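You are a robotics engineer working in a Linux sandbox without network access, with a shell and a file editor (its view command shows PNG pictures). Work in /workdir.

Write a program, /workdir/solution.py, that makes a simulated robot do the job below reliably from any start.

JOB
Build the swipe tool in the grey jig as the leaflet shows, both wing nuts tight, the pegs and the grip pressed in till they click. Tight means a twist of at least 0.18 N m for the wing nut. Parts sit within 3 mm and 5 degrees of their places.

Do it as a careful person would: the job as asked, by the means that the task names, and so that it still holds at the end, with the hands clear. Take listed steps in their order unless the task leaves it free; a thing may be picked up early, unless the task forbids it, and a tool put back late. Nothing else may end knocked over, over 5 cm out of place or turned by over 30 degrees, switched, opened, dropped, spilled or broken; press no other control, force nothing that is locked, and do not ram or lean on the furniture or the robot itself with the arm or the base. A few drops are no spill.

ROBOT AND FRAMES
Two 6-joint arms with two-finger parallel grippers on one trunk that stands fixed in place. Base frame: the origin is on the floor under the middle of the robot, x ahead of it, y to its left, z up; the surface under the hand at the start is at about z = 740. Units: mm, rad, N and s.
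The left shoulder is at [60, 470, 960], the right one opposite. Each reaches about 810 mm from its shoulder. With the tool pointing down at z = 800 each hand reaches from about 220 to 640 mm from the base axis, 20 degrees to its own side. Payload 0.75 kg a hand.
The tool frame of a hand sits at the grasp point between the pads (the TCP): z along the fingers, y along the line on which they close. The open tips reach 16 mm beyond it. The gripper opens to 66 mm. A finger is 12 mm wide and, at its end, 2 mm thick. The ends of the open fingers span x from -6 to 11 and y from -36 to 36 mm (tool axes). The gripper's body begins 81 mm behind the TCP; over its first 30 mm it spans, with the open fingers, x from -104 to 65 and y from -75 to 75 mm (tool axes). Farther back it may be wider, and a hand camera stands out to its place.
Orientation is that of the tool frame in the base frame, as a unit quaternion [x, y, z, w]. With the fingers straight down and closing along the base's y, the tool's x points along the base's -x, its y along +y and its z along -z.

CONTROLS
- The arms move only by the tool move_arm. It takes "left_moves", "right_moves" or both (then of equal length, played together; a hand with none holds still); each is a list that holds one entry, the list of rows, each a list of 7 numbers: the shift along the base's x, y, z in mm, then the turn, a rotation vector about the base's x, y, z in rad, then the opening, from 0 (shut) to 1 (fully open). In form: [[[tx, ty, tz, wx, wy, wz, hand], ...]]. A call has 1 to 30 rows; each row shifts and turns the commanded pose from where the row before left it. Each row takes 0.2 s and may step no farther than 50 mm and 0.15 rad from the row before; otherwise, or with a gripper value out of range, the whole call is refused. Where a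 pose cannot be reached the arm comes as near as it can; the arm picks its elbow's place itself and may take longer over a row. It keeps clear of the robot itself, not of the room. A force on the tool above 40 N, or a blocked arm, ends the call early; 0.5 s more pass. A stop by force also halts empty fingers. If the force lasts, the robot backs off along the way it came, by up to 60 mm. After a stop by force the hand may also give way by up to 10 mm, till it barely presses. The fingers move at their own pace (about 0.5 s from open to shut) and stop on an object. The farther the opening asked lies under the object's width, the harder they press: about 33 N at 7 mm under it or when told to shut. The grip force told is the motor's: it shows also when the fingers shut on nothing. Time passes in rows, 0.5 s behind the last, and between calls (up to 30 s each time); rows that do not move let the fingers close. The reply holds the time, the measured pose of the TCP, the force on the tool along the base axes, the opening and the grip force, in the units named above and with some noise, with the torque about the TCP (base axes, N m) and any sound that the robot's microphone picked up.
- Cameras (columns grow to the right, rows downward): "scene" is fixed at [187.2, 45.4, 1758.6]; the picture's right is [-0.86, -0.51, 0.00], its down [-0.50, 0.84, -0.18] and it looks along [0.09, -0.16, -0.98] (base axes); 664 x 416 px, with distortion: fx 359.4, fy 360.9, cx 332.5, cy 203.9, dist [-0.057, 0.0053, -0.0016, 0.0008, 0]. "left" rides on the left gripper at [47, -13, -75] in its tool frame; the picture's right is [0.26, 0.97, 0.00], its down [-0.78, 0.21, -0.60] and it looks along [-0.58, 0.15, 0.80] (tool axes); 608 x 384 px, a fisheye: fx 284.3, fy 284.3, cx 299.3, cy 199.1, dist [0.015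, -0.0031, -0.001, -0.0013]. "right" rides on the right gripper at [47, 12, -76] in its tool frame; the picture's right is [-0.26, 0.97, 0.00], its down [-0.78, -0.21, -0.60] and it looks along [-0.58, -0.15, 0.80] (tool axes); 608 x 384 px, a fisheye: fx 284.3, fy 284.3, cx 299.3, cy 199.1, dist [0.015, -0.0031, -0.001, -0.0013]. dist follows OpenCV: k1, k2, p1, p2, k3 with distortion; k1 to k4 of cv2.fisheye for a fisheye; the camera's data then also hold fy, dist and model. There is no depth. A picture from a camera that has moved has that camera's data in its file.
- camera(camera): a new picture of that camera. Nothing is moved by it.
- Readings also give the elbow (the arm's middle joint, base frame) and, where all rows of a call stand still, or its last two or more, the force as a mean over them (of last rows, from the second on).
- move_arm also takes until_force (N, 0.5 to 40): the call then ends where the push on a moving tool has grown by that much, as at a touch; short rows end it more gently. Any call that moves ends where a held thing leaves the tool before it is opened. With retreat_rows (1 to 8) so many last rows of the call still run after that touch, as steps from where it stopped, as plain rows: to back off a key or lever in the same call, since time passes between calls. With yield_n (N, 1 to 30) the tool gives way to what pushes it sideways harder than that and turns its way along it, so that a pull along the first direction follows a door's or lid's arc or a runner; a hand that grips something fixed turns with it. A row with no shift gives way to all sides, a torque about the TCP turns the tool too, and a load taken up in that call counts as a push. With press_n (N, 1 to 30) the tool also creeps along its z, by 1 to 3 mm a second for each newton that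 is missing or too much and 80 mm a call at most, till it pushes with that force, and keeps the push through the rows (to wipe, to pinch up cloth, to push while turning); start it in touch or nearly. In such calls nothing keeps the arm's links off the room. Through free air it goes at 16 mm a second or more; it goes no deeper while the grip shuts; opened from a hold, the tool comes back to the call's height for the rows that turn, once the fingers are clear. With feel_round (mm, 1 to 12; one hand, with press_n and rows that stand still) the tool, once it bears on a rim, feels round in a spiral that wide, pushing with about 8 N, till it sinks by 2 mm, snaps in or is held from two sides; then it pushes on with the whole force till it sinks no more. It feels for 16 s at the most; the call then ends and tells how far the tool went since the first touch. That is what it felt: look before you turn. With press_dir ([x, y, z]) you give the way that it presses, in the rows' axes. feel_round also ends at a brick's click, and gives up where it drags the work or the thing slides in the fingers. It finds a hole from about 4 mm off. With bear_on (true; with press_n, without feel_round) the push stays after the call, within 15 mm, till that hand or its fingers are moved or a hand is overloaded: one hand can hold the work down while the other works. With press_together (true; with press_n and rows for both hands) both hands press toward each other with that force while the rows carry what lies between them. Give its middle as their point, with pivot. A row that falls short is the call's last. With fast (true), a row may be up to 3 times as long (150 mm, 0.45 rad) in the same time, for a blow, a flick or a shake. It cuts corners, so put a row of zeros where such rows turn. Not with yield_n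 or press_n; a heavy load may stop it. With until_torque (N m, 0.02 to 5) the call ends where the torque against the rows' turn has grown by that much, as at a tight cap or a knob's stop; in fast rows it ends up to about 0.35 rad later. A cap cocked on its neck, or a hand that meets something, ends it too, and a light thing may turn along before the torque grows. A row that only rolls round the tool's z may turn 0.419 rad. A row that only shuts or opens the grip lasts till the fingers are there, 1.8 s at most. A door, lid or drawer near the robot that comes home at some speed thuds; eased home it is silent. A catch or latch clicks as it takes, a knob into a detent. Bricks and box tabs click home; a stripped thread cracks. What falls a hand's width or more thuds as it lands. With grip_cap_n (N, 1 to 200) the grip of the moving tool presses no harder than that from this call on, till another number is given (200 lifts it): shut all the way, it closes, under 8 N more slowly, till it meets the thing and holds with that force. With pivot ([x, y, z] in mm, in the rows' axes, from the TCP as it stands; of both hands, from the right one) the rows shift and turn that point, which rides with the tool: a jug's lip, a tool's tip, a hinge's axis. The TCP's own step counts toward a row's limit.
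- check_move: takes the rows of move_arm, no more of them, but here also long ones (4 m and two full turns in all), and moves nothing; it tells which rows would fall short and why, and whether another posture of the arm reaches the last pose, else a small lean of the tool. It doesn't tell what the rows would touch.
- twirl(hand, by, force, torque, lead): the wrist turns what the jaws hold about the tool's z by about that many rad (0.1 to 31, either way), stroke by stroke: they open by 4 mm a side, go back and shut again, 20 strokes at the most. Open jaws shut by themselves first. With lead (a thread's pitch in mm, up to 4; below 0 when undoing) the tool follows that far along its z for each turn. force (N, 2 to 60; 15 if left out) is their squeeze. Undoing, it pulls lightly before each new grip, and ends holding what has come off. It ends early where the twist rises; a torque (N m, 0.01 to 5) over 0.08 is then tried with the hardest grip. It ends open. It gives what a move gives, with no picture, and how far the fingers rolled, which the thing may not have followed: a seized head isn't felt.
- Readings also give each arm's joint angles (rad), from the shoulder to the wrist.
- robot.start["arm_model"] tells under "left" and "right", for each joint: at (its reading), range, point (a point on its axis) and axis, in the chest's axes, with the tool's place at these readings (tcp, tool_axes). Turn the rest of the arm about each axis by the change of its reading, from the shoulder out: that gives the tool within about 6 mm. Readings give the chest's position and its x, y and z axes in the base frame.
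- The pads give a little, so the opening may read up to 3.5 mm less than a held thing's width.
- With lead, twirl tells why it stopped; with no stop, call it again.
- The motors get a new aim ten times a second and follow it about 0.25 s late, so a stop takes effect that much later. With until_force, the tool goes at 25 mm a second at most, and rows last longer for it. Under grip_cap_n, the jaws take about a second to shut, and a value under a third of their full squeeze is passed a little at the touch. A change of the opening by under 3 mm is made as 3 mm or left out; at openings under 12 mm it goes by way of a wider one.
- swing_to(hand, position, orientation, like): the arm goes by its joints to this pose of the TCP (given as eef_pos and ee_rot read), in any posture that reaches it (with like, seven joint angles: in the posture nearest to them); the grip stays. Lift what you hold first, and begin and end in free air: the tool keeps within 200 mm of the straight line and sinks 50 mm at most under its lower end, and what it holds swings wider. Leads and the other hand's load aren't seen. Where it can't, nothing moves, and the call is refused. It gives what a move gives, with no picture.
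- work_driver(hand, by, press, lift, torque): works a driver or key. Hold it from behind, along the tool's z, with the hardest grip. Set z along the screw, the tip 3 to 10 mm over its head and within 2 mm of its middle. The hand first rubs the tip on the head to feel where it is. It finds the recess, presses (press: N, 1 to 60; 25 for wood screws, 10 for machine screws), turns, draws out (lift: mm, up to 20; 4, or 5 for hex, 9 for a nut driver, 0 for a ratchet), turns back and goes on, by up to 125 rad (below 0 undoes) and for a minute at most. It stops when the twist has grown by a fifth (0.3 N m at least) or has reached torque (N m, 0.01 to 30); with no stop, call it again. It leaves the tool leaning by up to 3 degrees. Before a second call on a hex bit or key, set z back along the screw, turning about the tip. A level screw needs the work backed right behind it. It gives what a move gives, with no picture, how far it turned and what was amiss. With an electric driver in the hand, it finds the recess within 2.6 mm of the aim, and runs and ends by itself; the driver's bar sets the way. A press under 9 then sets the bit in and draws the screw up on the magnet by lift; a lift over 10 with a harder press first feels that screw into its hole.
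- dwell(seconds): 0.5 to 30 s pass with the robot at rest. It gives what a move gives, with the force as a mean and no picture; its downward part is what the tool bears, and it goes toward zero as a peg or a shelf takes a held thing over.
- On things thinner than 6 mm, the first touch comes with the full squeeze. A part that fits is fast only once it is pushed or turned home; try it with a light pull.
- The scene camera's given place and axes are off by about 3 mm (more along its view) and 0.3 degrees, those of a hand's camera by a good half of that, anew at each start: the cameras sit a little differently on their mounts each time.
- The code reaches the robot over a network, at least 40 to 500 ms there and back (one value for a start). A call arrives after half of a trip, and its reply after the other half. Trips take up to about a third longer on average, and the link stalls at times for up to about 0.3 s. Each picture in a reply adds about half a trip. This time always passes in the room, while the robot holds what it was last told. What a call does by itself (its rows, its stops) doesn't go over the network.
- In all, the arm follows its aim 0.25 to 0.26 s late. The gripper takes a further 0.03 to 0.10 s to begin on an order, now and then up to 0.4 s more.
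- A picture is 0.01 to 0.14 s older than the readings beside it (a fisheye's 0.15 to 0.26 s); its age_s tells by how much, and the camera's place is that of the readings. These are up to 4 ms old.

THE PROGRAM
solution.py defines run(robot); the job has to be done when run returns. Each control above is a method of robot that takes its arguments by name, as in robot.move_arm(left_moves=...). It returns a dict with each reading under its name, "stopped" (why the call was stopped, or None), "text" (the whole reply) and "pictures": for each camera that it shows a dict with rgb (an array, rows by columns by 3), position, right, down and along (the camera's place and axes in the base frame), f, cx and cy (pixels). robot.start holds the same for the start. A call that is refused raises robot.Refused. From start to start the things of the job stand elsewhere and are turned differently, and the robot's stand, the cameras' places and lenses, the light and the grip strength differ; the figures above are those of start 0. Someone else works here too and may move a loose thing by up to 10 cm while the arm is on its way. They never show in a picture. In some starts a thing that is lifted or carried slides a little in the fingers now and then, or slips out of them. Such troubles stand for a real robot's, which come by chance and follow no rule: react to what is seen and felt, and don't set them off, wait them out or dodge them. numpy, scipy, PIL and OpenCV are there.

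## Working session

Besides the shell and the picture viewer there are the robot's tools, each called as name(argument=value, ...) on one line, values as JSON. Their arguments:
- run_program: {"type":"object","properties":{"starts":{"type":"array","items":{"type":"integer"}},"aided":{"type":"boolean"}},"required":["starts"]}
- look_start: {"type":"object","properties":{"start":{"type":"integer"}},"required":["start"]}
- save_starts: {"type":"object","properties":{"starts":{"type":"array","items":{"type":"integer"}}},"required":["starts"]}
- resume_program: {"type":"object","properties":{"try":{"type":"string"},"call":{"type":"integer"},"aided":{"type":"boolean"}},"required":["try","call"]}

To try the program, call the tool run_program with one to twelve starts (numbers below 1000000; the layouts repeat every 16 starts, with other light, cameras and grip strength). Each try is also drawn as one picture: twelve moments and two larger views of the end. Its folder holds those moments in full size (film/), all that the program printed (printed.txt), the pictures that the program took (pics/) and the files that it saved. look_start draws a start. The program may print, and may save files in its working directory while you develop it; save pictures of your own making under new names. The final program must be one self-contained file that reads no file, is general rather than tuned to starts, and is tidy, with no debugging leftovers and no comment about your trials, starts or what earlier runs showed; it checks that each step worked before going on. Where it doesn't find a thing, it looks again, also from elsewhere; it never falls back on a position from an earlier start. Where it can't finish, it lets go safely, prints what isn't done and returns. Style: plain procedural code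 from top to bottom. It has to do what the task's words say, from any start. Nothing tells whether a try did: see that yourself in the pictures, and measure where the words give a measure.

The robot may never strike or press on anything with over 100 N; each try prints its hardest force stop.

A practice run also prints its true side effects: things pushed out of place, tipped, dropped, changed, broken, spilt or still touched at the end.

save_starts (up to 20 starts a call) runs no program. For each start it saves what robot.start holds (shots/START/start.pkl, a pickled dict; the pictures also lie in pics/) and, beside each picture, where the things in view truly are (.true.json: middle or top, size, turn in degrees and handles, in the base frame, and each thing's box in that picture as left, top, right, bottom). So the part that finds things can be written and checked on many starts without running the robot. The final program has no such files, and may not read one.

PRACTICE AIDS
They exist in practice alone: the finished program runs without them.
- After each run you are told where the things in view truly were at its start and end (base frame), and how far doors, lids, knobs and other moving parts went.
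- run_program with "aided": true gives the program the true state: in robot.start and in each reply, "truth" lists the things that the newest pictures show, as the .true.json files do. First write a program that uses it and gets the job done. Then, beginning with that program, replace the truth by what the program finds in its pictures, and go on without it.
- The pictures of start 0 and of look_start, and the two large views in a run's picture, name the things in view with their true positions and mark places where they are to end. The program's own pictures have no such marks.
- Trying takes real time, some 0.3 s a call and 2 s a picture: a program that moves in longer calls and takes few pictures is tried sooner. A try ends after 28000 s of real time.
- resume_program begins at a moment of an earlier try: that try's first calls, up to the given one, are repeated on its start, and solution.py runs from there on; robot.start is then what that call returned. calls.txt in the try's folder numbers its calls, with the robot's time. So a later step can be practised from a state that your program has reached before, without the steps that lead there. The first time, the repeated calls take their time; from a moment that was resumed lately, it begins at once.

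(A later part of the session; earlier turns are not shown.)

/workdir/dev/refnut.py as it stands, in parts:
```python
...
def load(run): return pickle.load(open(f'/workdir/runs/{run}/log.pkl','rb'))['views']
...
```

```bash
cd /workdir/dev && cat src/42_search.py src/45_find.py src/55_survey.py src/62_stock.py src/64_locate.py
```

```text
# ---------------------------------------------------------------- searching for a shape's pose

def blur(image, sigma):
    return cv2.GaussianBlur(image, (0, 0), sigma)


def brightness(colours):
    return cv2.transform(colours, np.full((1, 3), 1 / 3))


def edge_field(colours, valid, floor=1e-6):
    """Directions of a picture's edges as vectors of twice their angle, alike for faint and strong edges."""
    colours = blur(colours, 0.7)
    level = blur(brightness(colours), 3)[..., None] + 30
    gx, gy = [cv2.Sobel(colours, -1, *way) / level for way in ((1, 0), (0, 1))]
    xx, yy, xy = [cv2.transform(product, np.ones((1, 3))) for product in (gx * gx, gy * gy, gx * gy)]
    power = xx + yy + 0.7 * blur(xx + yy, 2.5) + max(4 * np.median((xx + yy)[valid][::7]), floor)
    return np.dstack([valid * (xx - yy) / power, valid * 2 * xy / power])


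def ridges(field, sigma):
    return blur(field, sigma) - blur(field, 2 * sigma + 2)


def agreement(view, sigma, points, tangents):
    """How well edge samples (x, y, z first, in the camera's frame) agree with the edges in the view."""
    if sigma not in view.fields:
        view.fields[sigma] = ridges(edge_field(view.rgb, free_pixels(view)), sigma) * free_pixels(view)[..., None]
    column, row = fisheye(view, *points)
    u, v = np.subtract(fisheye(view, *(points + 0.2 * tangents)), (column, row))
    a, b = np.moveaxis(cv2.remap(view.fields[sigma], column, row, cv2.INTER_NEAREST), -1, 0)
    return (a * (v * v - u * u) - 2 * b * u * v) / (u * u + v * v + 1e-9)


def rough_merits(views, shape, broods, sigma, samples=40):
    """Agreement of the shape's outline at broods of like poses, heedless of what hides it."""
    total, counts = 0, 1
    for view in views:
        T = np.float32(inv(view.pose)[:3] @ broods)
        shown = outlining(shape.edges, -(T[:, 0, None, :, 3] @ T[:, 0, :, :3])[:, 0])
        count = shown.sum(1, keepdims=True)
        picks = count.cumsum()[:, None] - count * (np.arange(samples) + 0.5) / samples
        E = np.float32(shape.edges[shown.nonzero()[1][picks.astype(int)], :6]).swapaxes(1, 2)
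        T = np.moveaxis(T, 2, 0)
        points, tangents = T[..., :3] @ E[:, :3] + T[..., 3:], T[..., :3] @ E[:, 3:]
        values = agreement(view, sigma, points.reshape(3, -1, samples), tangents.reshape(3, -1, samples))
        total, counts = total + count * values.mean(1).reshape(broods.shape[:2]), counts + count
    return total / np.sqrt(counts)


def judge(views, shape, found):
    """Adds to a fit how well its visible edges agree with the views: their mean, and a merit."""
    values = [np.zeros(1)]
    for view in views:
        E, T = visible_edges(view, shape, found.pose), inv(view.pose) @ found.pose
        if len(E):
            points, tangents = np.float32([apply(T, E[:, :3]).T, T[:3, :3] @ E[:, 3:6].T])[..., None]
            values.append(agreement(view, 0.6, points, tangents).ravel())
    values = np.concatenate(values)
    found.match, found.merit = values.mean(), values.sum() / np.sqrt(len(values))
    return found


def search(views, shape, guesses, spread, count=12000):
    """Scatters poses round the guesses by the spread (own-frame twist), breeds the best, and fits the winners."""
    def breed(poses, copies, scale):
        twists = world.dice.normal(size=(len(poses), copies, 6)) * spread * scale
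        return poses[:, None] @ small(twists * (np.arange(copies) > 0)[:, None])

    broods = breed(guesses, count // len(guesses), 1)
    poses, merits = broods.reshape(-1, 4, 4), rough_merits(views, shape, broods, 1.5).ravel()
    for kept, scale, sigma in ((100, 0.35, 1.5), (60, 0.3, 1.5), (40, 0.25, 1.5), (25, 0.2, 1), (18, 0.15, 1), (12, 0.1, 0.6)):
        broods = breed(poses[merits.argsort()[-kept:]], 30, scale)
        merits = rough_merits(views, shape, broods, sigma)
        poses, merits = broods[np.arange(kept), merits.argmax(1)], merits.max(1)
    fits = [judge(views, shape, fit(views, shape, T, np.diag(0.2 * spread) ** 2, 6)) for T in poses[merits.argsort()[-8:]]]
    return max(fits, key=lambda found: found.merit)
# ---------------------------------------------------------------- finding the jig

def grid(low, high, height, scale):
    x, y = np.meshgrid(np.arange(low[0], high[0], scale), np.arange(low[1], high[1], scale))
    return np.stack([x, y, 0 * x + height], -1)


def plan_view(view, points):
    """The view's colours at a grid of points, and where they are valid."""
    uv = np.float32(pixels(view, points))
    return sample(view.rgb, uv), cv2.remap(np.uint8(free_pixels(view)), uv, None, cv2.INTER_NEAREST) > 0


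def free_pixels(view):
    """Mask of the pixels that the hand's own fingers leave free."""
    if "free" in view.fields:
        return view.fields["free"]
    mask = np.uint8(in_frame(view, np.dstack(np.indices(view.rgb.shape[:2])[::-1]), 0))
    for shape, T, _ in finger_covers(view):
        for solid in shape.solids:
            dense = np.vstack([solid + (np.roll(solid, k, 0) - solid) * s
                               for k in range(1, len(solid)) for s in (0, 0.25, 0.5)])
            cv2.fillConvexPoly(mask, cv2.convexHull(pixels(view, apply(T, dense)).round().astype(np.int32)), 0)
    return view.fields.setdefault("free", cv2.erode(mask, np.ones((7, 7), np.uint8)) > 0)


def balanced(colours, valid):
    """Colours relative to the white of the table top."""
    some = colours[valid][::5]
    return colours / np.median(some[some.sum(1) >= np.percentile(some.sum(1), 70)], 0)


def stencil(solids, yaw, half, scale):
    image = np.zeros((2 * half + 1,) * 2, np.float32)
    for solid in solids:
        corners = (solid @ turn(Z, yaw).T)[:, :2] / scale + half
        cv2.fillConvexPoly(image, cv2.convexHull(corners.round().astype(np.int32)), 1)
    return image


def spot_jig(view):
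    """Looks for the wooden T on its grey plate anywhere in a view, and calibrates on it."""
    low, scale = np.array([150, -500]), 4
    colours, valid = plan_view(view, grid(low, (850, 500), TABLE + 18, scale))
    if valid.sum() < 500:
        return False
    r, g, b = np.moveaxis(balanced(colours, valid), -1, 0)
    warmth = (r - b) / (r + b + 0.05)
    wood = np.clip((warmth - 0.1) / 0.1, 0, 1) * valid
    grey = np.clip((0.8 - g) / 0.1, 0, 1) * np.clip((g - 0.2) / 0.1, 0, 1) * (valid - wood)
    guesses = []
    for yaw in range(0, 360, 6):
        paddle, plate = stencil(PADDLE.solids[:2], yaw, 52, scale), stencil(JIG.solids[:1], yaw, 52, scale)
        plate = (plate - paddle).clip(0)
        merit = cv2.filter2D((wood - grey).astype(np.float32), -1, paddle / paddle.sum() - plate / plate.sum(),
                             borderType=cv2.BORDER_CONSTANT)
        guesses.append((merit.max(), yaw, *(low + scale * np.array(cv2.minMaxLoc(merit)[3]))))
    view.covers = finger_covers(view)
    fits = [fit([view], PADDLE, pose(turn(Z, yaw), (x, y, TABLE - JIG_FOOT)), np.diag([12] * 3 + [0.08] * 3) ** 2, 20)
            for _, yaw, x, y in sorted(guesses)[-3:]]
    fits = [fit([view], PADDLE, found.pose, np.diag([2] * 3 + [0.02] * 3) ** 2, 20) for found in fits]
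    found = max(fits, key=lambda found: found.count * found.share)
    view.log.append((sorted(guesses)[-1], found.count, found.share))  # DBG
    if found.count < 90 or found.share < 0.75:
        return False
    if not world.jig_found:
        world.state[JIG_STATES] = *found.pose[:2, 3], TABLE - JIG_FOOT, np.radians(bearing(found.pose[:, 0]))
    used = absorb(view, PADDLE, found)
    world.jig_found |= used
    return used
# ---------------------------------------------------------------- looking round

CALIBRATION_VIEWS = ((-40, 25, 0, 200), (-90, 10, 20, 180), (-150, -30, 0, 180), (150, -25, -10, 170),
                     (80, 10, -25, 170), (10, 45, 0, 160), (0, 0, 0, 150), (-20, 25, 25, 150))
BACKDROP = make_shape([box((0, 400), (-700, 700), (0, 330))])


def nearest_arm(point):
    return min(world.arms, key=lambda arm: np.linalg.norm(point[:3] - arm.shoulder))


def look_from(arm, tools):
    """Takes a picture from the first of the tool poses that is comfortable; None if there is none."""
    set_fingers(arm, FULL_OPEN)
    fine = ease(arm, np.array(tools), arm.width, obstacles() + [(TABLE_TOP, shift(0, 0, 28))]) > 2
    for T in np.array(tools)[fine][:2]:
        if find_way(arm, T) is not None:
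            travel(arm, T)
            return look(arm)
    return None


def find_jig(arm):
    """Brings the jig into two pictures, without trusting the arm's readings yet."""
    places = [(430, 0), (430, 150 * arm.side), (560, 0), (430, -150 * arm.side), (330, 0), (560, 200 * arm.side)]
    sightings = 0
    for k, place in enumerate(places):
        point = apply(jig_pose(), (-45, 0, 0)) if world.jig_found else np.r_[place, TABLE]
        view = look_from(arm, [gaze(arm, point, facing(outward(arm, point) + 25 * (k % 2), lean), 290 - 50 * sightings)
                               for lean in (15, 25, 35)])
        if view and spot_jig(view):
            sightings += 1
            world.furniture = [Record(shape=BACKDROP, pose=jig_pose() @ shift(60, 0, JIG_FOOT) @ spin(Y, 36))]
        if sightings == 2:
            arm.oriented = True
            return
    raise Failed(f"the {arm.name} camera does not find the jig with the paddle in it")


def calibrate_arm(arm):
    """Pictures of the jig from all sides show how the arm's readings are off."""
    find_jig(arm)
    for yaw, lean, roll, distance in CALIBRATION_VIEWS:
        point = apply(jig_pose(), (-45, 0, 0))
        T = gaze(arm, point, facing(outward(arm, point) + yaw, lean, roll), distance)
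        inward = unit((arm.shoulder - point) * (1, 1, 0))
        world.views += filter(None, [look_from(arm, [shift(*inward * back) @ T for back in range(0, 130, 10)])])


def survey(centre, spacing, columns):
    """Pictures from above of a grid of points on the table, three deep and so many to each side."""
    world.layers = {}
    for arm in world.arms[::-1]:
        for column in range(-columns, columns + 1):
            for row in (-1, 0, 1)[::1 if column % 2 else -1]:
                point = np.array([centre[0] + spacing * row, centre[1] + spacing * column * arm.side, TABLE])
                if nearest_arm(point) is arm and abs(point[1]) < 600:
                    tools = [gaze(arm, point, facing(outward(arm, point), lean), 140 + 0.65 * spacing)
                             for lean in range(-15, 40, 10)]
                    world.views += filter(None, [look_from(arm, tools)])


def close_ups(arm, point, distance=115, yaws=(0, -65, 65)):
    """Pictures of a point from several sides."""
    views = [look_from(arm, [gaze(arm, point, facing(outward(arm, point) + yaw * share, lean), distance + more)
                             for more in (0, 14, 35, 70) for share in (1, 0.6, 0.3) for lean in (10, 20, 0, 30, 40, -10)])
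             for yaw in yaws]
    return [view for view in views if view]
# ---------------------------------------------------------------- finding the things on the table

GROUND, SCALE = np.array([(-260, -520), (330, 520)]), 1.25


def overhead(level):
    """The survey's views merged as seen from above, so high over the table: edge field and colours."""
    if level in world.layers:
        return world.layers[level]
    points = grid(*(jig_pose()[:2, 3] + GROUND), TABLE + level, SCALE)
    total, weights = np.zeros(points.shape[:2] + (5,), np.float32), np.full(points.shape[:2] + (1,), 1e-4, np.float32)
    for view in world.views:
        eye = view.pose[:3, 3]
        near = np.ix_(abs(points[:, 0, 1] - eye[1]) < 260, abs(points[0, :, 0] - eye[0]) < 260)
        colours, valid = plan_view(view, points[near])
        for thing in world.furniture:
            if thing.shape is LEAFLET:
                valid[valid] = ~hidden(points[near][valid], eye, LEAFLET, thing.pose, 0)
        if valid.sum() > 500:
            weight = np.float32(valid * unit(eye - points[near])[..., 2] ** 6)[..., None]
            total[near] += weight * np.dstack([edge_field(colours, valid, 0.01), balanced(colours, valid)])
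            weights[near] += weight
    world.layers[level] = Record(points=points, field=total[..., :2] / (weights + 0.02), colours=total[..., 2:] / weights)
    return world.layers[level]


def outline_stencil(kind, T):
    """Edge field of the kind as seen from above, for correlating."""
    E = kind.shape.edges[outlining(kind.shape.edges, apply(inv(T), 1e4 * Z))]
    cells, (u, v, _) = apply(T, E[:, :3])[:, :2] / SCALE, (E[:, 3:6] @ T[:3, :3].T).T
    half = int(abs(cells).max()) + 1
    stencil = np.zeros((2 * half + 1, 2 * half + 1, 2), np.float32)
    np.add.at(stencil, tuple((cells[:, ::-1].round().astype(int) + half).T), np.c_[v * v - u * u, -2 * u * v])
    return stencil / len(E)


def likely_places(kind, count):
    """Where the merged views look most like the kind: poses of its middle, and their scores."""
    step = np.degrees((4 if kind.long else 2) / kind.levers.max())
    headings = np.arange(-25, 25, step) if kind is LEAFLET_KIND else np.arange(0, 180 if kind.long else 360, step)
    best, merit = np.zeros(overhead(7).field.shape), 0
    for level in kind.levels:
        layer = overhead(level)
        weight = np.float32(kind.stands_out(layer.colours) * allowed(kind, layer.points))
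        field = cv2.split(ridges(layer.field, 1.5 if kind.long else 0.7))
        for T in kind.lies[:len(kind.rests)]:
            for heading in headings:
                stencil = cv2.split(outline_stencil(kind, spin(Z, heading) @ T))
                score = weight * sum(cv2.filter2D(a, -1, b) for a, b in zip(field, stencil))
                best[score > merit], merit = (level, heading), np.maximum(merit, score)
    if not kind.long:
        merit -= np.maximum(*[cv2.morphologyEx(merit, cv2.MORPH_OPEN, np.ones(size)) for size in ((1, 45), (45, 1))])
    places = []
    for _ in range(count):
        cell = np.unravel_index(merit.argmax(), merit.shape)
        places.append((shift(*layer.points[cell][:2], TABLE + best[cell][0]) @ spin(Z, best[cell][1]), merit[cell]))
        merit[np.linalg.norm(layer.points - layer.points[cell], axis=-1) < 16] = -1
    return places


def allowed(kind, points):
    """Where the middle of such a thing can be: the leaflet behind the jig, the block beside it, a part on something."""
    if kind is LEAFLET_KIND:
        return apply(inv(jig_pose()), points)[..., 0] > 40
    if kind.grasps is None:
        return distance(points * (1, 1, 0) + TABLE * Z, fixtures()) > 30
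    room = distance(points, obstacles())
    return room > -3 if kind.long else (room > 2) & (room < 12)


def best_views(point, count):
    """The survey's nearest and steepest views of a point."""
    def shows(view):
        uv = pixels(view, point)
        return in_frame(view, uv, 25) and free_pixels(view)[int(uv[1]), int(uv[0])]

    views = sorted(world.views, key=lambda view: np.linalg.norm((view.pose[:3, 3] - point) * (1, 1, 0.6)))
    views = list(filter(shows, views))[:count]
    for view in views:
        view.covers = covers(view)
    return views


def spread_of(kind, reach, turning):
    return np.r_[reach, reach, reach, np.minimum(turning, reach / kind.levers)]


def seek(kind, place, views, count=12000):
    """Best fit of the kind, however it lies, with its middle near the place."""
    turns, spread = spins(15), spread_of(kind, 3.5, 0.17)
    if kind is LEAFLET_KIND:
        turns, spread = np.array([shift(0, y, 0) for y in range(-200, 201, 10)]), spread * (1, 2, 1, 0.3, 0.3, 1)
    elif kind.long:
        slides = range(-21, 22, 7) if kind.grasps else [0]
        turns = np.vstack([spins(180) @ shift(*kind.along * slide) for slide in slides])
    return search(views, kind.shape, (place @ turns[:, None] @ kind.lies).reshape(-1, 4, 4), spread, count)


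def find(kind):
    """What may be things of the kind in the survey's views, the likeliest first."""
    leads = []
    for place, score in likely_places(kind, 4 if kind.long else 14):
        views = best_views(place[:3, 3], 8 if kind.long else 4)
        if views:
            found = seek(kind, place, views, 6000)
            leads.append(Record(kind=kind, shape=kind.shape, pose=plain(kind, found.pose), merit=found.merit,
                                rank=found.merit * max(score, 0) ** 0.4, holder=None, seat=None, pressed=False))
    return sorted(leads, key=lambda lead: -(lead.merit if kind.long else lead.rank))
def locate(part, arm=None):
    """Takes close-ups of where the part is thought to be; tells whether it is there."""
    kind, part.seen_by = part.kind, arm or nearest_arm(middle(part))
    views = close_ups(part.seen_by, middle(part), 150 if kind.long else 115)
    if not views:
        return False
    best = search(views, part.shape, part.pose[None], spread_of(kind, 1.5, 0.1), 2000)
    for _ in range(2):
        place = shift(*apply(best.pose, kind.middle)) @ spin(Z, bearing(best.pose[:, 0]))
        best = max(best, seek(kind, place, views), key=lambda found: found.merit)
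    report_locate(part, best, views)  # DBG
    if best.match > 0.115:
        part.pose = plain(kind, best.pose)
    return best.match > 0.115


def gather(kind):
    """Adds what is missing of a kind to the stock, where the survey shows it and close-ups bear it out."""
    def is_new(lead):
        return all(np.linalg.norm(middle(lead) - middle(part)) > 12 for part in world.parts)

    missing, found = sum(seat.kind is kind for seat in SEATS) - sum(part.kind is kind for part in world.parts), []
    for lead in find(kind)[:2 + 2 * missing]:
        if len(found) < missing and is_new(lead) and locate(lead) and is_new(lead):
            found.append(lead)
            world.parts.append(lead)
    return found


def take_stock():
    """Surveys the table and finds the leaflet, the block, the parts, and the rest that the strips lie on."""
    survey(apply(jig_pose(), (-30, 0, 0)), 140, 3)
    world.furniture = [lead for lead in find(LEAFLET_KIND)[:1] if lead.merit > 3.5] or world.furniture
    world.layers = {}
    world.furniture += [lead for lead in find(BLOCK_KIND)[:1] if lead.merit > 6.5]
    strips = [part for kind in (SHEET_KIND, RUBBER_KIND, BAR_KIND) for part in gather(kind) if part.pose[2, 3] > TABLE + 15]
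    if strips:
        centre = np.mean([middle(part) for part in strips], 0)
        T = shift(*centre[:2], TABLE) @ spin(Z, bearing(strips[0].pose[:, 1]))
        found = fit(best_views(centre, 8), REST, T, doubt(T, 5, 0.3, 0.2, 1))
        world.furniture.append(Record(shape=REST, pose=found.pose, holder=None))
    for kind in (GRIP_KIND, NUT_KIND, PEG_KIND):
        gather(kind)


def hunt(kind, last_seen=None):
    """Looks for a missing part with new pictures: round where it was last seen, then all over the table."""
    everywhere = apply(jig_pose(), (-30, 0, 0)) + world.dice.uniform(-40, 40, 3)
    for area in [(last_seen, 85, 1), (everywhere, 120, 4)][last_seen is None:]:
        world.views = []
        survey(*area)
        for part in gather(kind):
            return part
    raise Failed(f"a {kind.name} is nowhere to be seen")


def confirm(part):
    """The part, located anew wherever it has got to."""
    if locate(part):
        return part
    world.parts.remove(part)
    return hunt(part.kind, middle(part))
```

```bash
cd /workdir/dev && cat dbg.py exp/common.py exp/full.py build.py lib.py; ls /workdir/runs | tail -5; ls /workdir/runs/027_start0; grep -n "" /workdir/runs/027_start3/debug.txt | tail -60 | cut -c1-220
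```

```text
import pickle, time, json, base64, zlib
np.set_printoptions(precision=2, suppress=True, linewidth=200)
TRACE, VIEWS = [], []
say = print
def debug_to_file():
    global print
    f = open('debug.txt', 'w')
    print = lambda *a: say(*a, file=f, flush=True)
def trace(arm, rows, reply):
    TRACE.append(dict(arm=arm.name, rows=rows, command=arm.command.copy(), aim=arm.aim.copy(), way=arm.way.copy(), droop=arm.droop.copy(), play=arm.play.copy(),
                      reading=arm.reading.copy(), tool=tool(arm), reply={k: v for k, v in reply.items() if k != 'pictures'}))
def keep(view):
    d = {k: v for k, v in vars(view).items() if k not in ('arm', 'rgb', 'covers', 'fields')}
    d.update(name=view.arm.name, jpg=cv2.imencode('.png', view.rgb.astype(np.uint8))[1], paddle=paddle_pose(), call=len(TRACE), tag=getattr(world, 'tag', ''))
    view.index = len(VIEWS)
    VIEWS.append(d)
def dump():
    st = dict(state=world.state, covariance=world.covariance, arms=[{k: v for k, v in vars(a).items() if k != 'held'} for a in world.arms], things=getattr(world, 'things', None), jig=jig_pose())
    pickle.dump(dict(trace=TRACE, views=VIEWS, **st), open('log.pkl', 'wb'))
def load_view(d):
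    v = Record(**d); v.rgb = cv2.imdecode(d['jpg'], 1).astype(np.float32); v.covers = []; v.fields = {}
    if hasattr(v, 'focal'): v.lens = np.r_[v.focal, v.centre, v.lens[:4][::-1]].tolist()
    return v
def canvas(view, s=2):
    return cv2.resize(view.rgb[..., ::-1].clip(0, 255).astype(np.uint8), None, fx=s, fy=s, interpolation=cv2.INTER_CUBIC)
def dots(im, uv, s=2, col=(0, 255, 0), r=10):
    for p in (uv + .5) * s - .5:
        if np.abs(p).max() < 9000: cv2.circle(im, (int(round(p[0] * 16)), int(round(p[1] * 16))), r, col, -1, cv2.LINE_AA, 4)
    return im
def overlay(view, items, s=2, im=None):
    im = canvas(view, s) if im is None else im
    for k, (shape, T) in enumerate(items):
        dots(im, edge_geometry(view, T, visible_edges(view, shape, T))[0], s, [(0, 255, 0), (255, 0, 255), (255, 255, 0), (0, 0, 255)][k % 4])
    return im
def crop(im, view, point, s, half):
    c = ((pixels(view, np.array(point, float)) + .5) * s).astype(int)
    return cv2.getRectSubPix(im, (2 * half, 2 * half), (float(c[0]) - .5, float(c[1]) - .5))
def tile(ims, cols):
    ims = list(ims)
    while len(ims) % cols: ims.append(ims[0] * 0)
    return np.vstack([np.hstack(ims[k:k + cols]) for k in range(0, len(ims), cols)])
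SHAPES = lambda: {'swipe sheet': SHEET, 'rubber strip': RUBBER, 'clamp bar': BAR, 'wing nut': NUT, 'guide peg': PEG, 'teal grip': GRIP}
def truth_map(things, J):
    c = ([t['centre'] for t in things if t['name'] == 'swipe paddle'] + [J[:3, 3] - (67.5, 0, 0)])[0]
    return J @ shift(-(round((c[0] + 67.5 - 445.5) / 50) * 50 + 445.5), -(round((c[1] - 25) / 50) * 50 + 25), -761)
def truth_pose(t, M):
    T, n, tilt = M @ pose(turn(Z, t['yaw']), t['centre']), t['name'], t.get('tilt', 0)
    if n == 'swipe sheet': return T @ spin(Z, 90) @ shift(-16, 0, -1)
    if n == 'rubber strip': return T @ spin(Z, 90) @ shift(0, 0, -1.5)
    if n == 'clamp bar': return T @ spin(Z, 90) @ shift(0, 0, -3)
    if n == 'wing nut': return T @ spin(X, tilt) @ spin(Z, 90) @ shift(0, 0, -9)
    if n == 'guide peg': return T @ spin(Y, tilt) @ shift(0, 0, -8)
    if n == 'teal grip': return T @ spin(Z, 90) @ shift(0, 0, -3)
    return T
TRUE_NAME = {'sheet': 'swipe sheet', 'rubber strip': 'rubber strip', 'clamp bar': 'clamp bar', 'wing nut': 'wing nut', 'peg': 'guide peg', 'grip': 'teal grip'}
DEG = np.array([1, 1, 1, 57.3, 57.3, 57.3])
def vec(v, n=1): return '[' + ' '.join(f'{x:.{n}f}' for x in v) + ']'
def true_of(part, T=None):
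    things = [t for t in getattr(world.robot, 'truth', []) if t['name'] == TRUE_NAME[part.kind.name]]
    if not things: return ''
    if getattr(world, 'things', None) is None: world.things = list(world.robot.seen.values())
    m = apply(where(part) if T is None else T, part.kind.middle); M = truth_map(world.things, jig_pose())
    t = min(things, key=lambda t: np.linalg.norm(apply(M, t['centre']) - m))
    return f"true{vec(apply(M, t['centre']) - m, 0)} tilt {t.get('tilt')}"
def stamp(): return f"#{world.robot.calls} v{len(VIEWS) - 1}"
def mark(part, view, T): VIEWS[view.index].setdefault('fits', []).append((TRUE_NAME[part.kind.name], T))
def spot(part): return vec(apply(inv(paddle_pose()), middle(part)), 0)
def report_locate(part, best, views):
    for v in views: mark(part, v, best.pose)
    print(stamp(), 'locate', part.kind.name, part.seen_by.name[0], spot(part), 'n', len(views), f'match {best.match:.2f} merit {best.merit:.1f} moved', vec(apply(best.pose, part.kind.middle) - middle(part), 0), f'tilt {angle(plain(part.kind, best.pose)[:3, 2], Z):.0f}', true_of(part, best.pose))
def report_state(part, seat):
    world.tag = seat.name
    print(stamp(), '==', seat.name, spot(part), 'engaged' if engaged(part, seat) else 'loose', f'h {height(part, seat):.1f}' if engaged(part, seat) else '', 'pressed' * part.pressed)
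def report_plan(part, m):
    lean = lambda T: round(angle((T @ m.grasp)[:3, 2], -Z))
    print(stamp(), 'plan', m.arm.name[0], f'cost {m.cost:.1f}', 'loose' * m.loose, f'lean {lean(part.pose)}>{lean(m.place)}', 'at', vec(apply(m.grasp, PAD), 0), 'final' if m.final else 'stage ' + vec(apply(inv(paddle_pose()) @ m.place, part.kind.middle), 0))
def report_hover(part, view, f):
    mark(part, view, f.pose)
    print(stamp(), f'  hover share {f.share:.2f} match {f.match:.2f}', vec(gap(f.pose, part.pose) * DEG), true_of(part, f.pose))
def report_hand(part, view, f, slid):
    took = slid.merit > 1.25 * f.merit + 0.3; mark(part, view, f.pose); mark(part, view, slid.pose)
    own = lambda T: vec(gap(inv(view.tool) @ T, part.grasped) * DEG)
    print(stamp(), f'  hand {f.share:.2f} {f.match:.2f} {f.merit:.1f}', own(f.pose), f'SLID {slid.merit:.1f} {own(slid.pose)}' if took else f'({slid.merit:.1f})', 'cal' * bool(view.calibrated), true_of(part, (slid if took else f).pose))
def report_over(arm, seat, nudge, error):
    part = arm.held; r = inv(paddle_pose()) @ where(part)
    print(stamp(), f'  over {nudge} err {error:.1f}', vec(r[:3, 3] - (*seat.place[:2, 3], 0)), f'tilt {angle(r[:3, 2], Z):.1f} yaw {wrap(bearing(r[:, 0]), 180):.1f} F', vec(world.reply[arm.name + '_wrist_force'], 0), true_of(part))
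def report_push(arm, seat, force, heard):
    r = inv(paddle_pose()) @ where(arm.held)
    print(f'     push {force}', vec(r[:3, 3] - seat.place[:3, 3]), vec(world.reply[arm.name + '_wrist_force'], 0), 'snap' * heard.count('snap'))
def report_stroke(s, width, log):
    offs = np.array([l[3] for l in log])
    print(stamp(), f'  stroke {s.arm.name[0]} lean {angle(s.grasp[:3, 2], -Z):.0f} roll {s.roll} lead {s.lead:.0f} span {log[-1][0]}/{s.span} w {width}>{log[-1][2]} off {abs(offs[:, :2]).max():.1f} z {offs[:, 2].min():.1f}..{offs[:, 2].max():.1f} tq', ' '.join(f'{100 * l[1]:.0f}' for l in log))
def report_nut(part, view, f, turned, before):
    mark(part, view, f.pose); r = inv(paddle_pose()) @ f.pose
    print(f'      nut match {f.match:.2f} z {r[2, 3]:.1f} turned {turned:.0f}{wrap(before - bearing(r[:, 0]) - turned, 180):+.0f}', 'cal' * bool(view.calibrated), true_of(part, f.pose))
class Counted:
    def __init__(self, robot, calls=0): self.r, self.calls, self.Refused, self.start = robot, calls, robot.Refused, robot.start; self.seen = {(t['name'], tuple(t.get('centre', ()))): t for t in robot.start.get('truth', [])}
    def __getattr__(self, name):
        def call(**k):
            self.calls += 1
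            reply = getattr(self.r, name)(**k)
            for t in reply.get('truth', []): self.seen[t['name'], tuple(t.get('centre', ()))] = t
            if 'truth' in reply: self.truth = reply['truth']
            return reply
        return call
def checkpoint(name):
    robot = world.robot; d = {k: v for k, v in vars(world).items() if k not in ('robot', 'reply', 'views', 'layers')}
    class P(pickle.Pickler):
        def persistent_id(self, o):
            if o is Record: return 'Record'
            if any(o is s for s in SEATS): return 'SEATS[%d]' % SEATS.index(o)
            if isinstance(o, Record) and (hasattr(o, 'solids') or hasattr(o, 'twins')):
                for k, v in globals().items():
                    if v is o and k.isupper(): return k
    with open(f'cp_{name}.pkl', 'wb') as f: P(f).dump(d)
    print(f'== checkpoint {name} call {robot.calls} t={world.reply["time_s"]} cpu={time.process_time():.0f}')
def restore(blob):
    import io
    class U(pickle.Unpickler):
        def persistent_load(self, k): return eval(k)
    vars(world).update(U(io.BytesIO(blob)).load())
def begin(robot):
    world.robot, world.jig_found, world.parts, world.furniture = Counted(robot), False, [], []; world.views = []
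    debug_to_file()
    if RESUME:
        restore(zlib.decompress(base64.b64decode(RESUME[0]))); world.robot.calls = RESUME[1]; world.reply = robot.start
        return world.arms
    start_calibration()
    world.arms = [make_arm(n, i, robot.start) for i, n in enumerate(('left', 'right'))]
    return world.arms
def guarded(f):
    import traceback
    def run(robot):
        try: f(robot)
        except Exception: say(traceback.format_exc())
        finally: dump()
    return run
KINDS={'swipe sheet': SHEET_KIND, 'rubber strip': RUBBER_KIND, 'clamp bar': BAR_KIND, 'wing nut': NUT_KIND, 'guide peg': PEG_KIND, 'teal grip': GRIP_KIND}
@guarded
def run(robot):
    begin(robot)
    try:
        if not RESUME:
            world.tag = 'cal'
            for arm in world.arms: calibrate_arm(arm)
            pin_jig(); world.tag = 'survey'; take_stock(); checkpoint('stock')
        if not any(p.seat for p in world.parts): persist(clear_the_way)
        for k, seat in enumerate(SEATS):
            if not any(p.seat is seat for p in world.parts):
                persist(fill, seat); checkpoint(f's{k}')
        say('built', world.reply['time_s'], 'calls', world.robot.calls, 'views', len(VIEWS), 'cpu', round(time.process_time()))
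    except (Failed, robot.Refused) as trouble:
        say('GIVEN UP', world.tag, trouble)
    recover()
    for arm in world.arms: park(arm)
import sys,glob,os,re
def resume():
    if len(sys.argv)<4: return 'RESUME = None'
    import zlib,base64
    folder=sorted(glob.glob('/workdir/runs/'+sys.argv[2]+'*'),key=len)[0]
    call=int(re.findall(r'== checkpoint %s call (\d+)'%sys.argv[3],open(folder+'/debug.txt').read())[-1])
    print('resume',os.path.basename(folder),'call',call)
    return 'RESUME = %r, %d'%(base64.b64encode(zlib.compress(open(folder+'/cp_%s.pkl'%sys.argv[3],'rb').read())).decode(),call)
def source(exp=None,final=False,upto='99'):
    d=os.path.dirname(os.path.abspath(__file__))
    parts=[open(f).read().strip('\n') for f in sorted(glob.glob(d+'/src/*.py')) if os.path.basename(f)[:2]<=upto]
    if not final: parts.insert(2,open(d+'/dbg.py').read())
    if exp: parts.append(resume());parts.append(open(d+'/exp/common.py').read());parts.append(open(d+'/exp/'+exp+'.py').read())
    s='\n\n\n'.join(parts)+'\n'
    if final: s=''.join(l for l in s.splitlines(True) if '# DBG' not in l)
    return s
if __name__=='__main__':
    a=sys.argv[1] if len(sys.argv)>1 else None
    s=source(None,True) if a=='final' else source(a)
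    compile(s,'solution.py','exec');open('/workdir/solution.py','w').write(s);print(len(s.splitlines()),'lines')
import sys;sys.path.insert(0,'/workdir/dev')
import build
open('/tmp/sol_dev.py','w').write(build.source())
exec(compile(open('/tmp/sol_dev.py').read(),'/tmp/sol_dev.py','exec'))
026_start26
026_start27
026_start28
027_start0
027_start3
calls.txt
cp_s0.pkl
cp_s1.pkl
cp_s2.pkl
cp_s3.pkl
cp_stock.pkl
debug.txt
film
film.png
log.pkl
pics
printed.txt
solution.py
42:#225 v85   over down err 0.0 [-1.1 1.4 16.8] tilt 0.7 yaw 0.2 F [-7 6 4] true[-0 -1 -0] tilt 1
43:#226 v85   over release err 0.0 [0.2 0.6 12.0] tilt 0.7 yaw 0.2 F [3 -2 4] true[-0 -1 -0] tilt 0
44:#235 v88 locate rubber strip r [0 1 13] n 3 match 0.35 merit 4.8 moved [-0 -0 -10] tilt 0 true[-1 1 -0] tilt 0
45:#235 v88 == rubber strip [-0 0 3] engaged h 2.0 
46:== checkpoint s1 call 235 t=617.9 cpu=88
47:#243 v91 locate clamp bar l [-3 152 1] n 3 match 0.34 merit 8.3 moved [-1 0 0] tilt 0 true[-1 -0 0] tilt 0
48:#243 v91 == clamp bar [-3 152 2] loose  
49:#243 v91 plan l cost 0.9  lean 30>30 at [-0 -1 1] final
50:#248 v92   hover share 0.85 match 0.38 [-0.0 -0.2 -0.4 -0.2 -0.3 -0.2] true[-1 -0 1] tilt 0
51:   at grasp [-0.25 -0.04  0.51  0.1  -0.06 -0.  ]
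52:   width 20.9 of 22.0
53:#253 v93   hand 0.81 0.30 3.9 [0.0 0.4 -0.3 -0.2 -0.1 -0.3] (4.0)  true[-0 -0 0] tilt 0
54:#256 v94   hand 0.68 0.18 2.4 [-0.0 0.5 0.5 -0.5 1.8 -0.3] SLID 4.0 [-1.8 0.4 2.9 0.3 -0.6 0.3] cal true[0 0 1] tilt 1
55:#260 v95   hand 0.84 0.28 3.7 [-0.2 0.2 0.1 -0.7 -0.1 -0.5] (4.2) cal true[-0 -1 1] tilt 1
56:#268 v95   over (0, 0) err 1.0 [1.0 -0.1 27.2] tilt 0.2 yaw 0.1 F [4 -3 4] true[0 -0 2] tilt 2
57:#271 v96   hand 0.90 0.24 2.9 [-0.3 0.2 0.2 -0.6 -0.1 -0.5] SLID 4.0 [1.1 -0.0 -1.0 -1.2 -0.6 -0.5] cal true[0 0 0] tilt 1
58:#271 v96   over down err 0.0 [0.7 -0.5 21.0] tilt 0.6 yaw -0.1 F [1 -0 3] true[0 0 0] tilt 1
59:#272 v96   over release err 0.0 [0.5 -0.3 11.0] tilt 0.6 yaw -0.1 F [-2 2 4] true[0 1 0] tilt 1
60:#281 v99 locate clamp bar r [0 -0 14] n 3 match 0.28 merit 6.2 moved [0 0 -6] tilt 0 true[0 0 0] tilt 0
61:#281 v99 == clamp bar [0 0 8] engaged h 4.7 
62:== checkpoint s2 call 281 t=731.5 cpu=92
63:#288 v102 locate wing nut r [-173 -211 -14] n 3 match 0.25 merit 4.9 moved [0 0 -0] tilt 89 true[-1 -0 0] tilt 90
64:#288 v102 == first wing nut [-173 -211 -14] loose  
65:#288 v102 plan r cost 1.9  lean 39>50 at [0 0 13] final
66:#293 v103   hover share 0.66 match 0.28 [-0.0 0.3 -0.2 -0.6 -0.4 -1.1] true[-1 -1 0] tilt 90
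67:   at grasp [ 21.64 -42.36  45.54   5.24   7.19 -29.34]
68:   width 0.0 of 32
69:Trying again: the fingers have not got the wing nut properly.
70:#309 v106 locate wing nut r [-173 -211 -14] n 3 match 0.24 merit 3.8 moved [0 -0 -1] tilt 93 true[-1 -1 1] tilt 90
71:#309 v106 == first wing nut [-173 -211 -15] loose  
72:#309 v106 plan r cost 5.4  lean 3>5 at [0 0 13] stage [-70 -62 -2]
73:#314 v107   hover share 0.66 match 0.22 [-0.1 -0.2 0.0 0.0 0.1 0.1] true[-1 -0 1] tilt 90
74:Trying again: the right arm was stopped: stopped in row 12 (right hand): the force on the tool passed its limit at 45 N (the readings are from after the stop); the commanded pose is now the measured one.
75:#328 v110 locate wing nut r [-173 -211 -15] n 3 match 0.22 merit 4.3 moved [-0 -0 1] tilt 90 true[-1 -0 0] tilt 90
76:#328 v110 == first wing nut [-173 -211 -14] loose  
77:#328 v110 plan r cost 2.0  lean 35>55 at [0 0 13] final
78:#333 v111   hover share 0.60 match 0.29 [0.1 0.3 -0.1 -0.4 0.1 -1.4] true[-1 -1 0] tilt 90
79:   at grasp [ 13.63 -20.5   49.53   4.61   3.97 -16.25]
80:   width 0.0 of 32
81:Trying again: the fingers have not got the wing nut properly.
82:#349 v114 locate wing nut r [-173 -211 -14] n 3 match 0.24 merit 4.5 moved [0 -1 2] tilt 93 true[-1 0 -2] tilt 90
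83:#349 v114 == first wing nut [-173 -212 -12] loose  
84:#349 v114 plan r cost 2.2  lean 44>50 at [0 0 13] final
85:#354 v115   hover share 0.69 match 0.29 [0.1 0.5 -0.0 0.0 0.2 -0.5] true[-1 -0 -2] tilt 90
86:   at grasp [ 15.13 -17.08  75.11   8.49   2.47 -14.48]
87:   width 0.0 of 32
88:Trying again: the fingers have not got the wing nut properly.
89:#370 v118 locate wing nut r [-173 -211 -12] n 3 match 0.24 merit 4.5 moved [0 -0 -0] tilt 100 true[-1 -0 -2] tilt 90
90:#370 v118 == first wing nut [-173 -211 -12] loose  
91:#370 v118 plan r cost 1.8  lean 45>55 at [0 0 13] final
92:#375 v119   hover share 0.59 match 0.22 [0.1 0.0 -0.0 -0.0 0.1 0.2] true[-1 -0 -1] tilt 90
93:   at grasp [ 14.34 -13.44  78.38   8.36   4.5  -15.1 ]
94:   width 0.0 of 32
95:Trying again: the fingers have not got the wing nut properly.
96:#391 v122 locate wing nut r [-173 -211 -13] n 3 match 0.19 merit 3.0 moved [-1 0 1] tilt 82 true[-0 -0 -2] tilt 90
97:#391 v122 == first wing nut [-174 -211 -12] loose  
98:#391 v122 plan r cost 1.1  lean 37>45 at [0 0 13] final
99:#397 v123   hover share 0.78 match 0.20 [-0.1 -0.2 -0.1 0.0 -0.0 -0.2] true[0 0 -2] tilt 90
100:   at grasp [-169.33 -151.27  165.37    4.37   31.55  -51.81]
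101:   width 0.0 of 32
```

```bash
cd /workdir/dev && cat > /tmp/t.py <<'E'
exec(open('/workdir/dev/lib.py').read())
L=pickle.load(open('/workdir/runs/027_start3/log.pkl','rb'))
tr=L['trace']
v=L['views'][103]
c=v['call']
print(c)
for t in tr[c-4:c+7]:
    r=t['reply']
    print(t['arm'],len(t['rows']),'cmd',t['command'][:3,3],'eef',np.array(r['right_eef_pos']),'reading',t['reading'],'aim',t['aim'])
    print('    joints',r['right_joint angles'],'F',r['right_wrist_force'],r['right_elbow'])
print(tr[c+1]['reply']['text'])
print(tr[c+3]['reply']['text'])
E
python3 /tmp/t.py
```

```text
189
right 3 cmd [ 324.98 -235.29  795.77] eef [ 322.3 -236.5  791.1] reading [ 0.66  0.53  1.95  0.21  0.62 -1.5 ] aim [ 0.65  0.53  1.95  0.22  0.63 -1.51]
    joints [0.656, 0.33, 0.0, 2.145, 0.211, 0.621, -1.499] F [-6.9, -5.2, 1.2] [181.1, -376.1, 1225.0]
right 24 cmd [ 303.18 -221.69  787.47] eef [ 332.3 -262.4  799. ] reading [ 0.95  0.48  2.17 -1.19  0.57 -0.83] aim [ 1.08  0.54  2.28 -1.85  0.55 -0.54]
    joints [0.946, 0.286, 0.0, 2.365, -1.192, 0.565, -0.826] F [3.7, 3.4, -0.3] [142.9, -354.9, 1231.0]
right 5 cmd [ 301.68 -218.99  772.37] eef [ 332.2 -262.6  798.9] reading [ 0.94  0.48  2.17 -1.19  0.56 -0.82] aim [ 1.08  0.6   2.27 -1.93  0.56 -0.44]
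    joints [0.946, 0.286, 0.0, 2.365, -1.192, 0.565, -0.826] F [2.9, 3.8, -1.1] [142.9, -354.9, 1231.0]
right 5 cmd [ 292.88 -210.49  761.57] eef [ 332.  -262.7  798.8] reading [ 0.95  0.48  2.17 -1.19  0.57 -0.82] aim [ 1.14  0.66  2.26 -1.93  0.62 -0.42]
    joints [0.946, 0.286, 0.0, 2.367, -1.192, 0.565, -0.826] F [2.8, 3.1, -0.8] [142.9, -354.9, 1231.0]
right 5 cmd [ 292.98 -209.29  761.37] eef [ 331.2 -266.5  800.7] reading [ 0.95  0.48  2.17 -1.17  0.59 -0.84] aim [ 1.16  0.67  2.24 -1.88  0.64 -0.45]
    joints [0.951, 0.283, 0.0, 2.365, -1.169, 0.592, -0.836] F [-2.8, -3.9, 4.1] [142.1, -354.9, 1231.0]
right 5 cmd [ 292.98 -209.29  761.37] eef [ 330.8 -267.2  800. ] reading [ 0.95  0.48  2.17 -1.17  0.6  -0.83] aim [ 1.16  0.67  2.24 -1.88  0.64 -0.45]
    joints [0.953, 0.284, 0.0, 2.367, -1.173, 0.595, -0.831] F [-4.0, -4.8, 4.6] [142.1, -354.9, 1231.0]
right 5 cmd [ 292.98 -209.29  761.37] eef [ 331.  -267.9  800.8] reading [ 0.95  0.48  2.17 -1.17  0.59 -0.84] aim [ 1.16  0.67  2.24 -1.88  0.64 -0.45]
    joints [0.951, 0.281, 0.0, 2.368, -1.169, 0.595, -0.836] F [-4.3, -4.9, 3.8] [142.1, -356.2, 1232.0]
right 5 cmd [ 292.98 -209.29  761.37] eef [ 331.1 -267.5  800.7] reading [ 0.95  0.48  2.17 -1.16  0.59 -0.84] aim [ 1.16  0.67  2.24 -1.88  0.64 -0.45]
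    joints [0.949, 0.281, 0.0, 2.365, -1.164, 0.593, -0.841] F [-3.1, -5.0, 4.5] [142.1, -356.2, 1232.0]
right 7 cmd [ 292.88 -208.49  715.27] eef [ 331.1 -267.2  800.9] reading [ 0.95  0.48  2.17 -1.16  0.59 -0.84] aim [ 1.16  0.67  2.24 -1.88  0.64 -0.45]
    joints [0.949, 0.281, 0.0, 2.365, -1.164, 0.593, -0.841] F [-3.7, -4.8, 4.7] [142.1, -356.2, 1232.0]
right 7 cmd [ 292.88 -208.49  715.27] eef [ 332.1 -265.2  800.2] reading [ 0.95  0.48  2.17 -1.17  0.59 -0.83] aim [ 1.16  0.67  2.24 -1.88  0.64 -0.45]
    joints [0.951, 0.286, 0.0, 2.361, -1.173, 0.59, -0.831] F [-1.3, -1.8, 0.2] [142.1, -355.2, 1230.9]
right 3 cmd [ 292.88 -208.49  715.27] eef [ 332.2 -265.1  800.2] reading [ 0.95  0.48  2.17 -1.17  0.59 -0.84] aim [ 1.16  0.67  2.24 -1.88  0.64 -0.45]
    joints [0.951, 0.286, 0.0, 2.361, -1.173, 0.59, -0.834] F [-1.8, -3.2, 2.4] [142.1, -355.2, 1230.9]
time_s: 766.1
left_eef_pos: [333.8, 443.5, 981.9]
left_ee_rot: [-0.002, 1.0, -0.012, 0.028]
left_wrist_force: [1.4, -0.2, -0.2]
left_torque: [-0.06, 0.0, -0.02]
left_width: 32.0
left_grip_force: 0.1
left_joint angles: [0.082, -0.276, 0.0, 2.129, 0.021, 1.23, 0.079]
left_elbow: [36.0, 472.0, 1265.0]
right_eef_pos: [330.8, -267.2, 800.0]
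right_ee_rot: [0.945, -0.155, 0.288, 0.026]
right_wrist_force: [-4.0, -4.8, 4.6]
right_torque: [-0.2, -0.08, -0.17]
right_width: 43.0
right_grip_force: 0.0
right_joint angles: [0.953, 0.284, 0.0, 2.367, -1.173, 0.595, -0.831]
right_elbow: [142.1, -354.9, 1231.0]
right joints allow a turn about the tool's z of: [3.84, -0.175]
chest position: [-0.1, 0.0, 959.8]
chest axes: [[1.0, 0.0, 0.0], [0.0, 1.0, 0.0], [0.0, 0.0, 1.0]]
time_s: 769.7
left_eef_pos: [333.8, 443.5, 982.0]
left_ee_rot: [-0.002, 1.0, -0.012, 0.028]
left_wrist_force: [1.6, -1.3, -1.3]
left_torque: [-0.03, -0.06, 0.04]
left_width: 32.0
left_grip_force: 0.1
left_joint angles: [0.082, -0.276, 0.0, 2.129, 0.021, 1.23, 0.079]
left_elbow: [35.0, 472.1, 1265.0]
right_eef_pos: [331.1, -267.5, 800.7]
right_ee_rot: [0.945, -0.155, 0.286, 0.026]
right_wrist_force: [-3.1, -5.0, 4.5]
right_torque: [-0.21, -0.08, -0.2]
right_width: 43.0
right_grip_force: 0.1
right_joint angles: [0.949, 0.281, 0.0, 2.365, -1.164, 0.593, -0.841]
right_elbow: [142.1, -356.2, 1232.0]
right joints allow a turn about the tool's z of: [3.84, -2.094]
chest position: [-0.1, 0.0, 959.8]
chest axes: [[1.0, 0.0, 0.0], [0.0, 1.0, 0.0], [0.0, 0.0, 1.0]]
```

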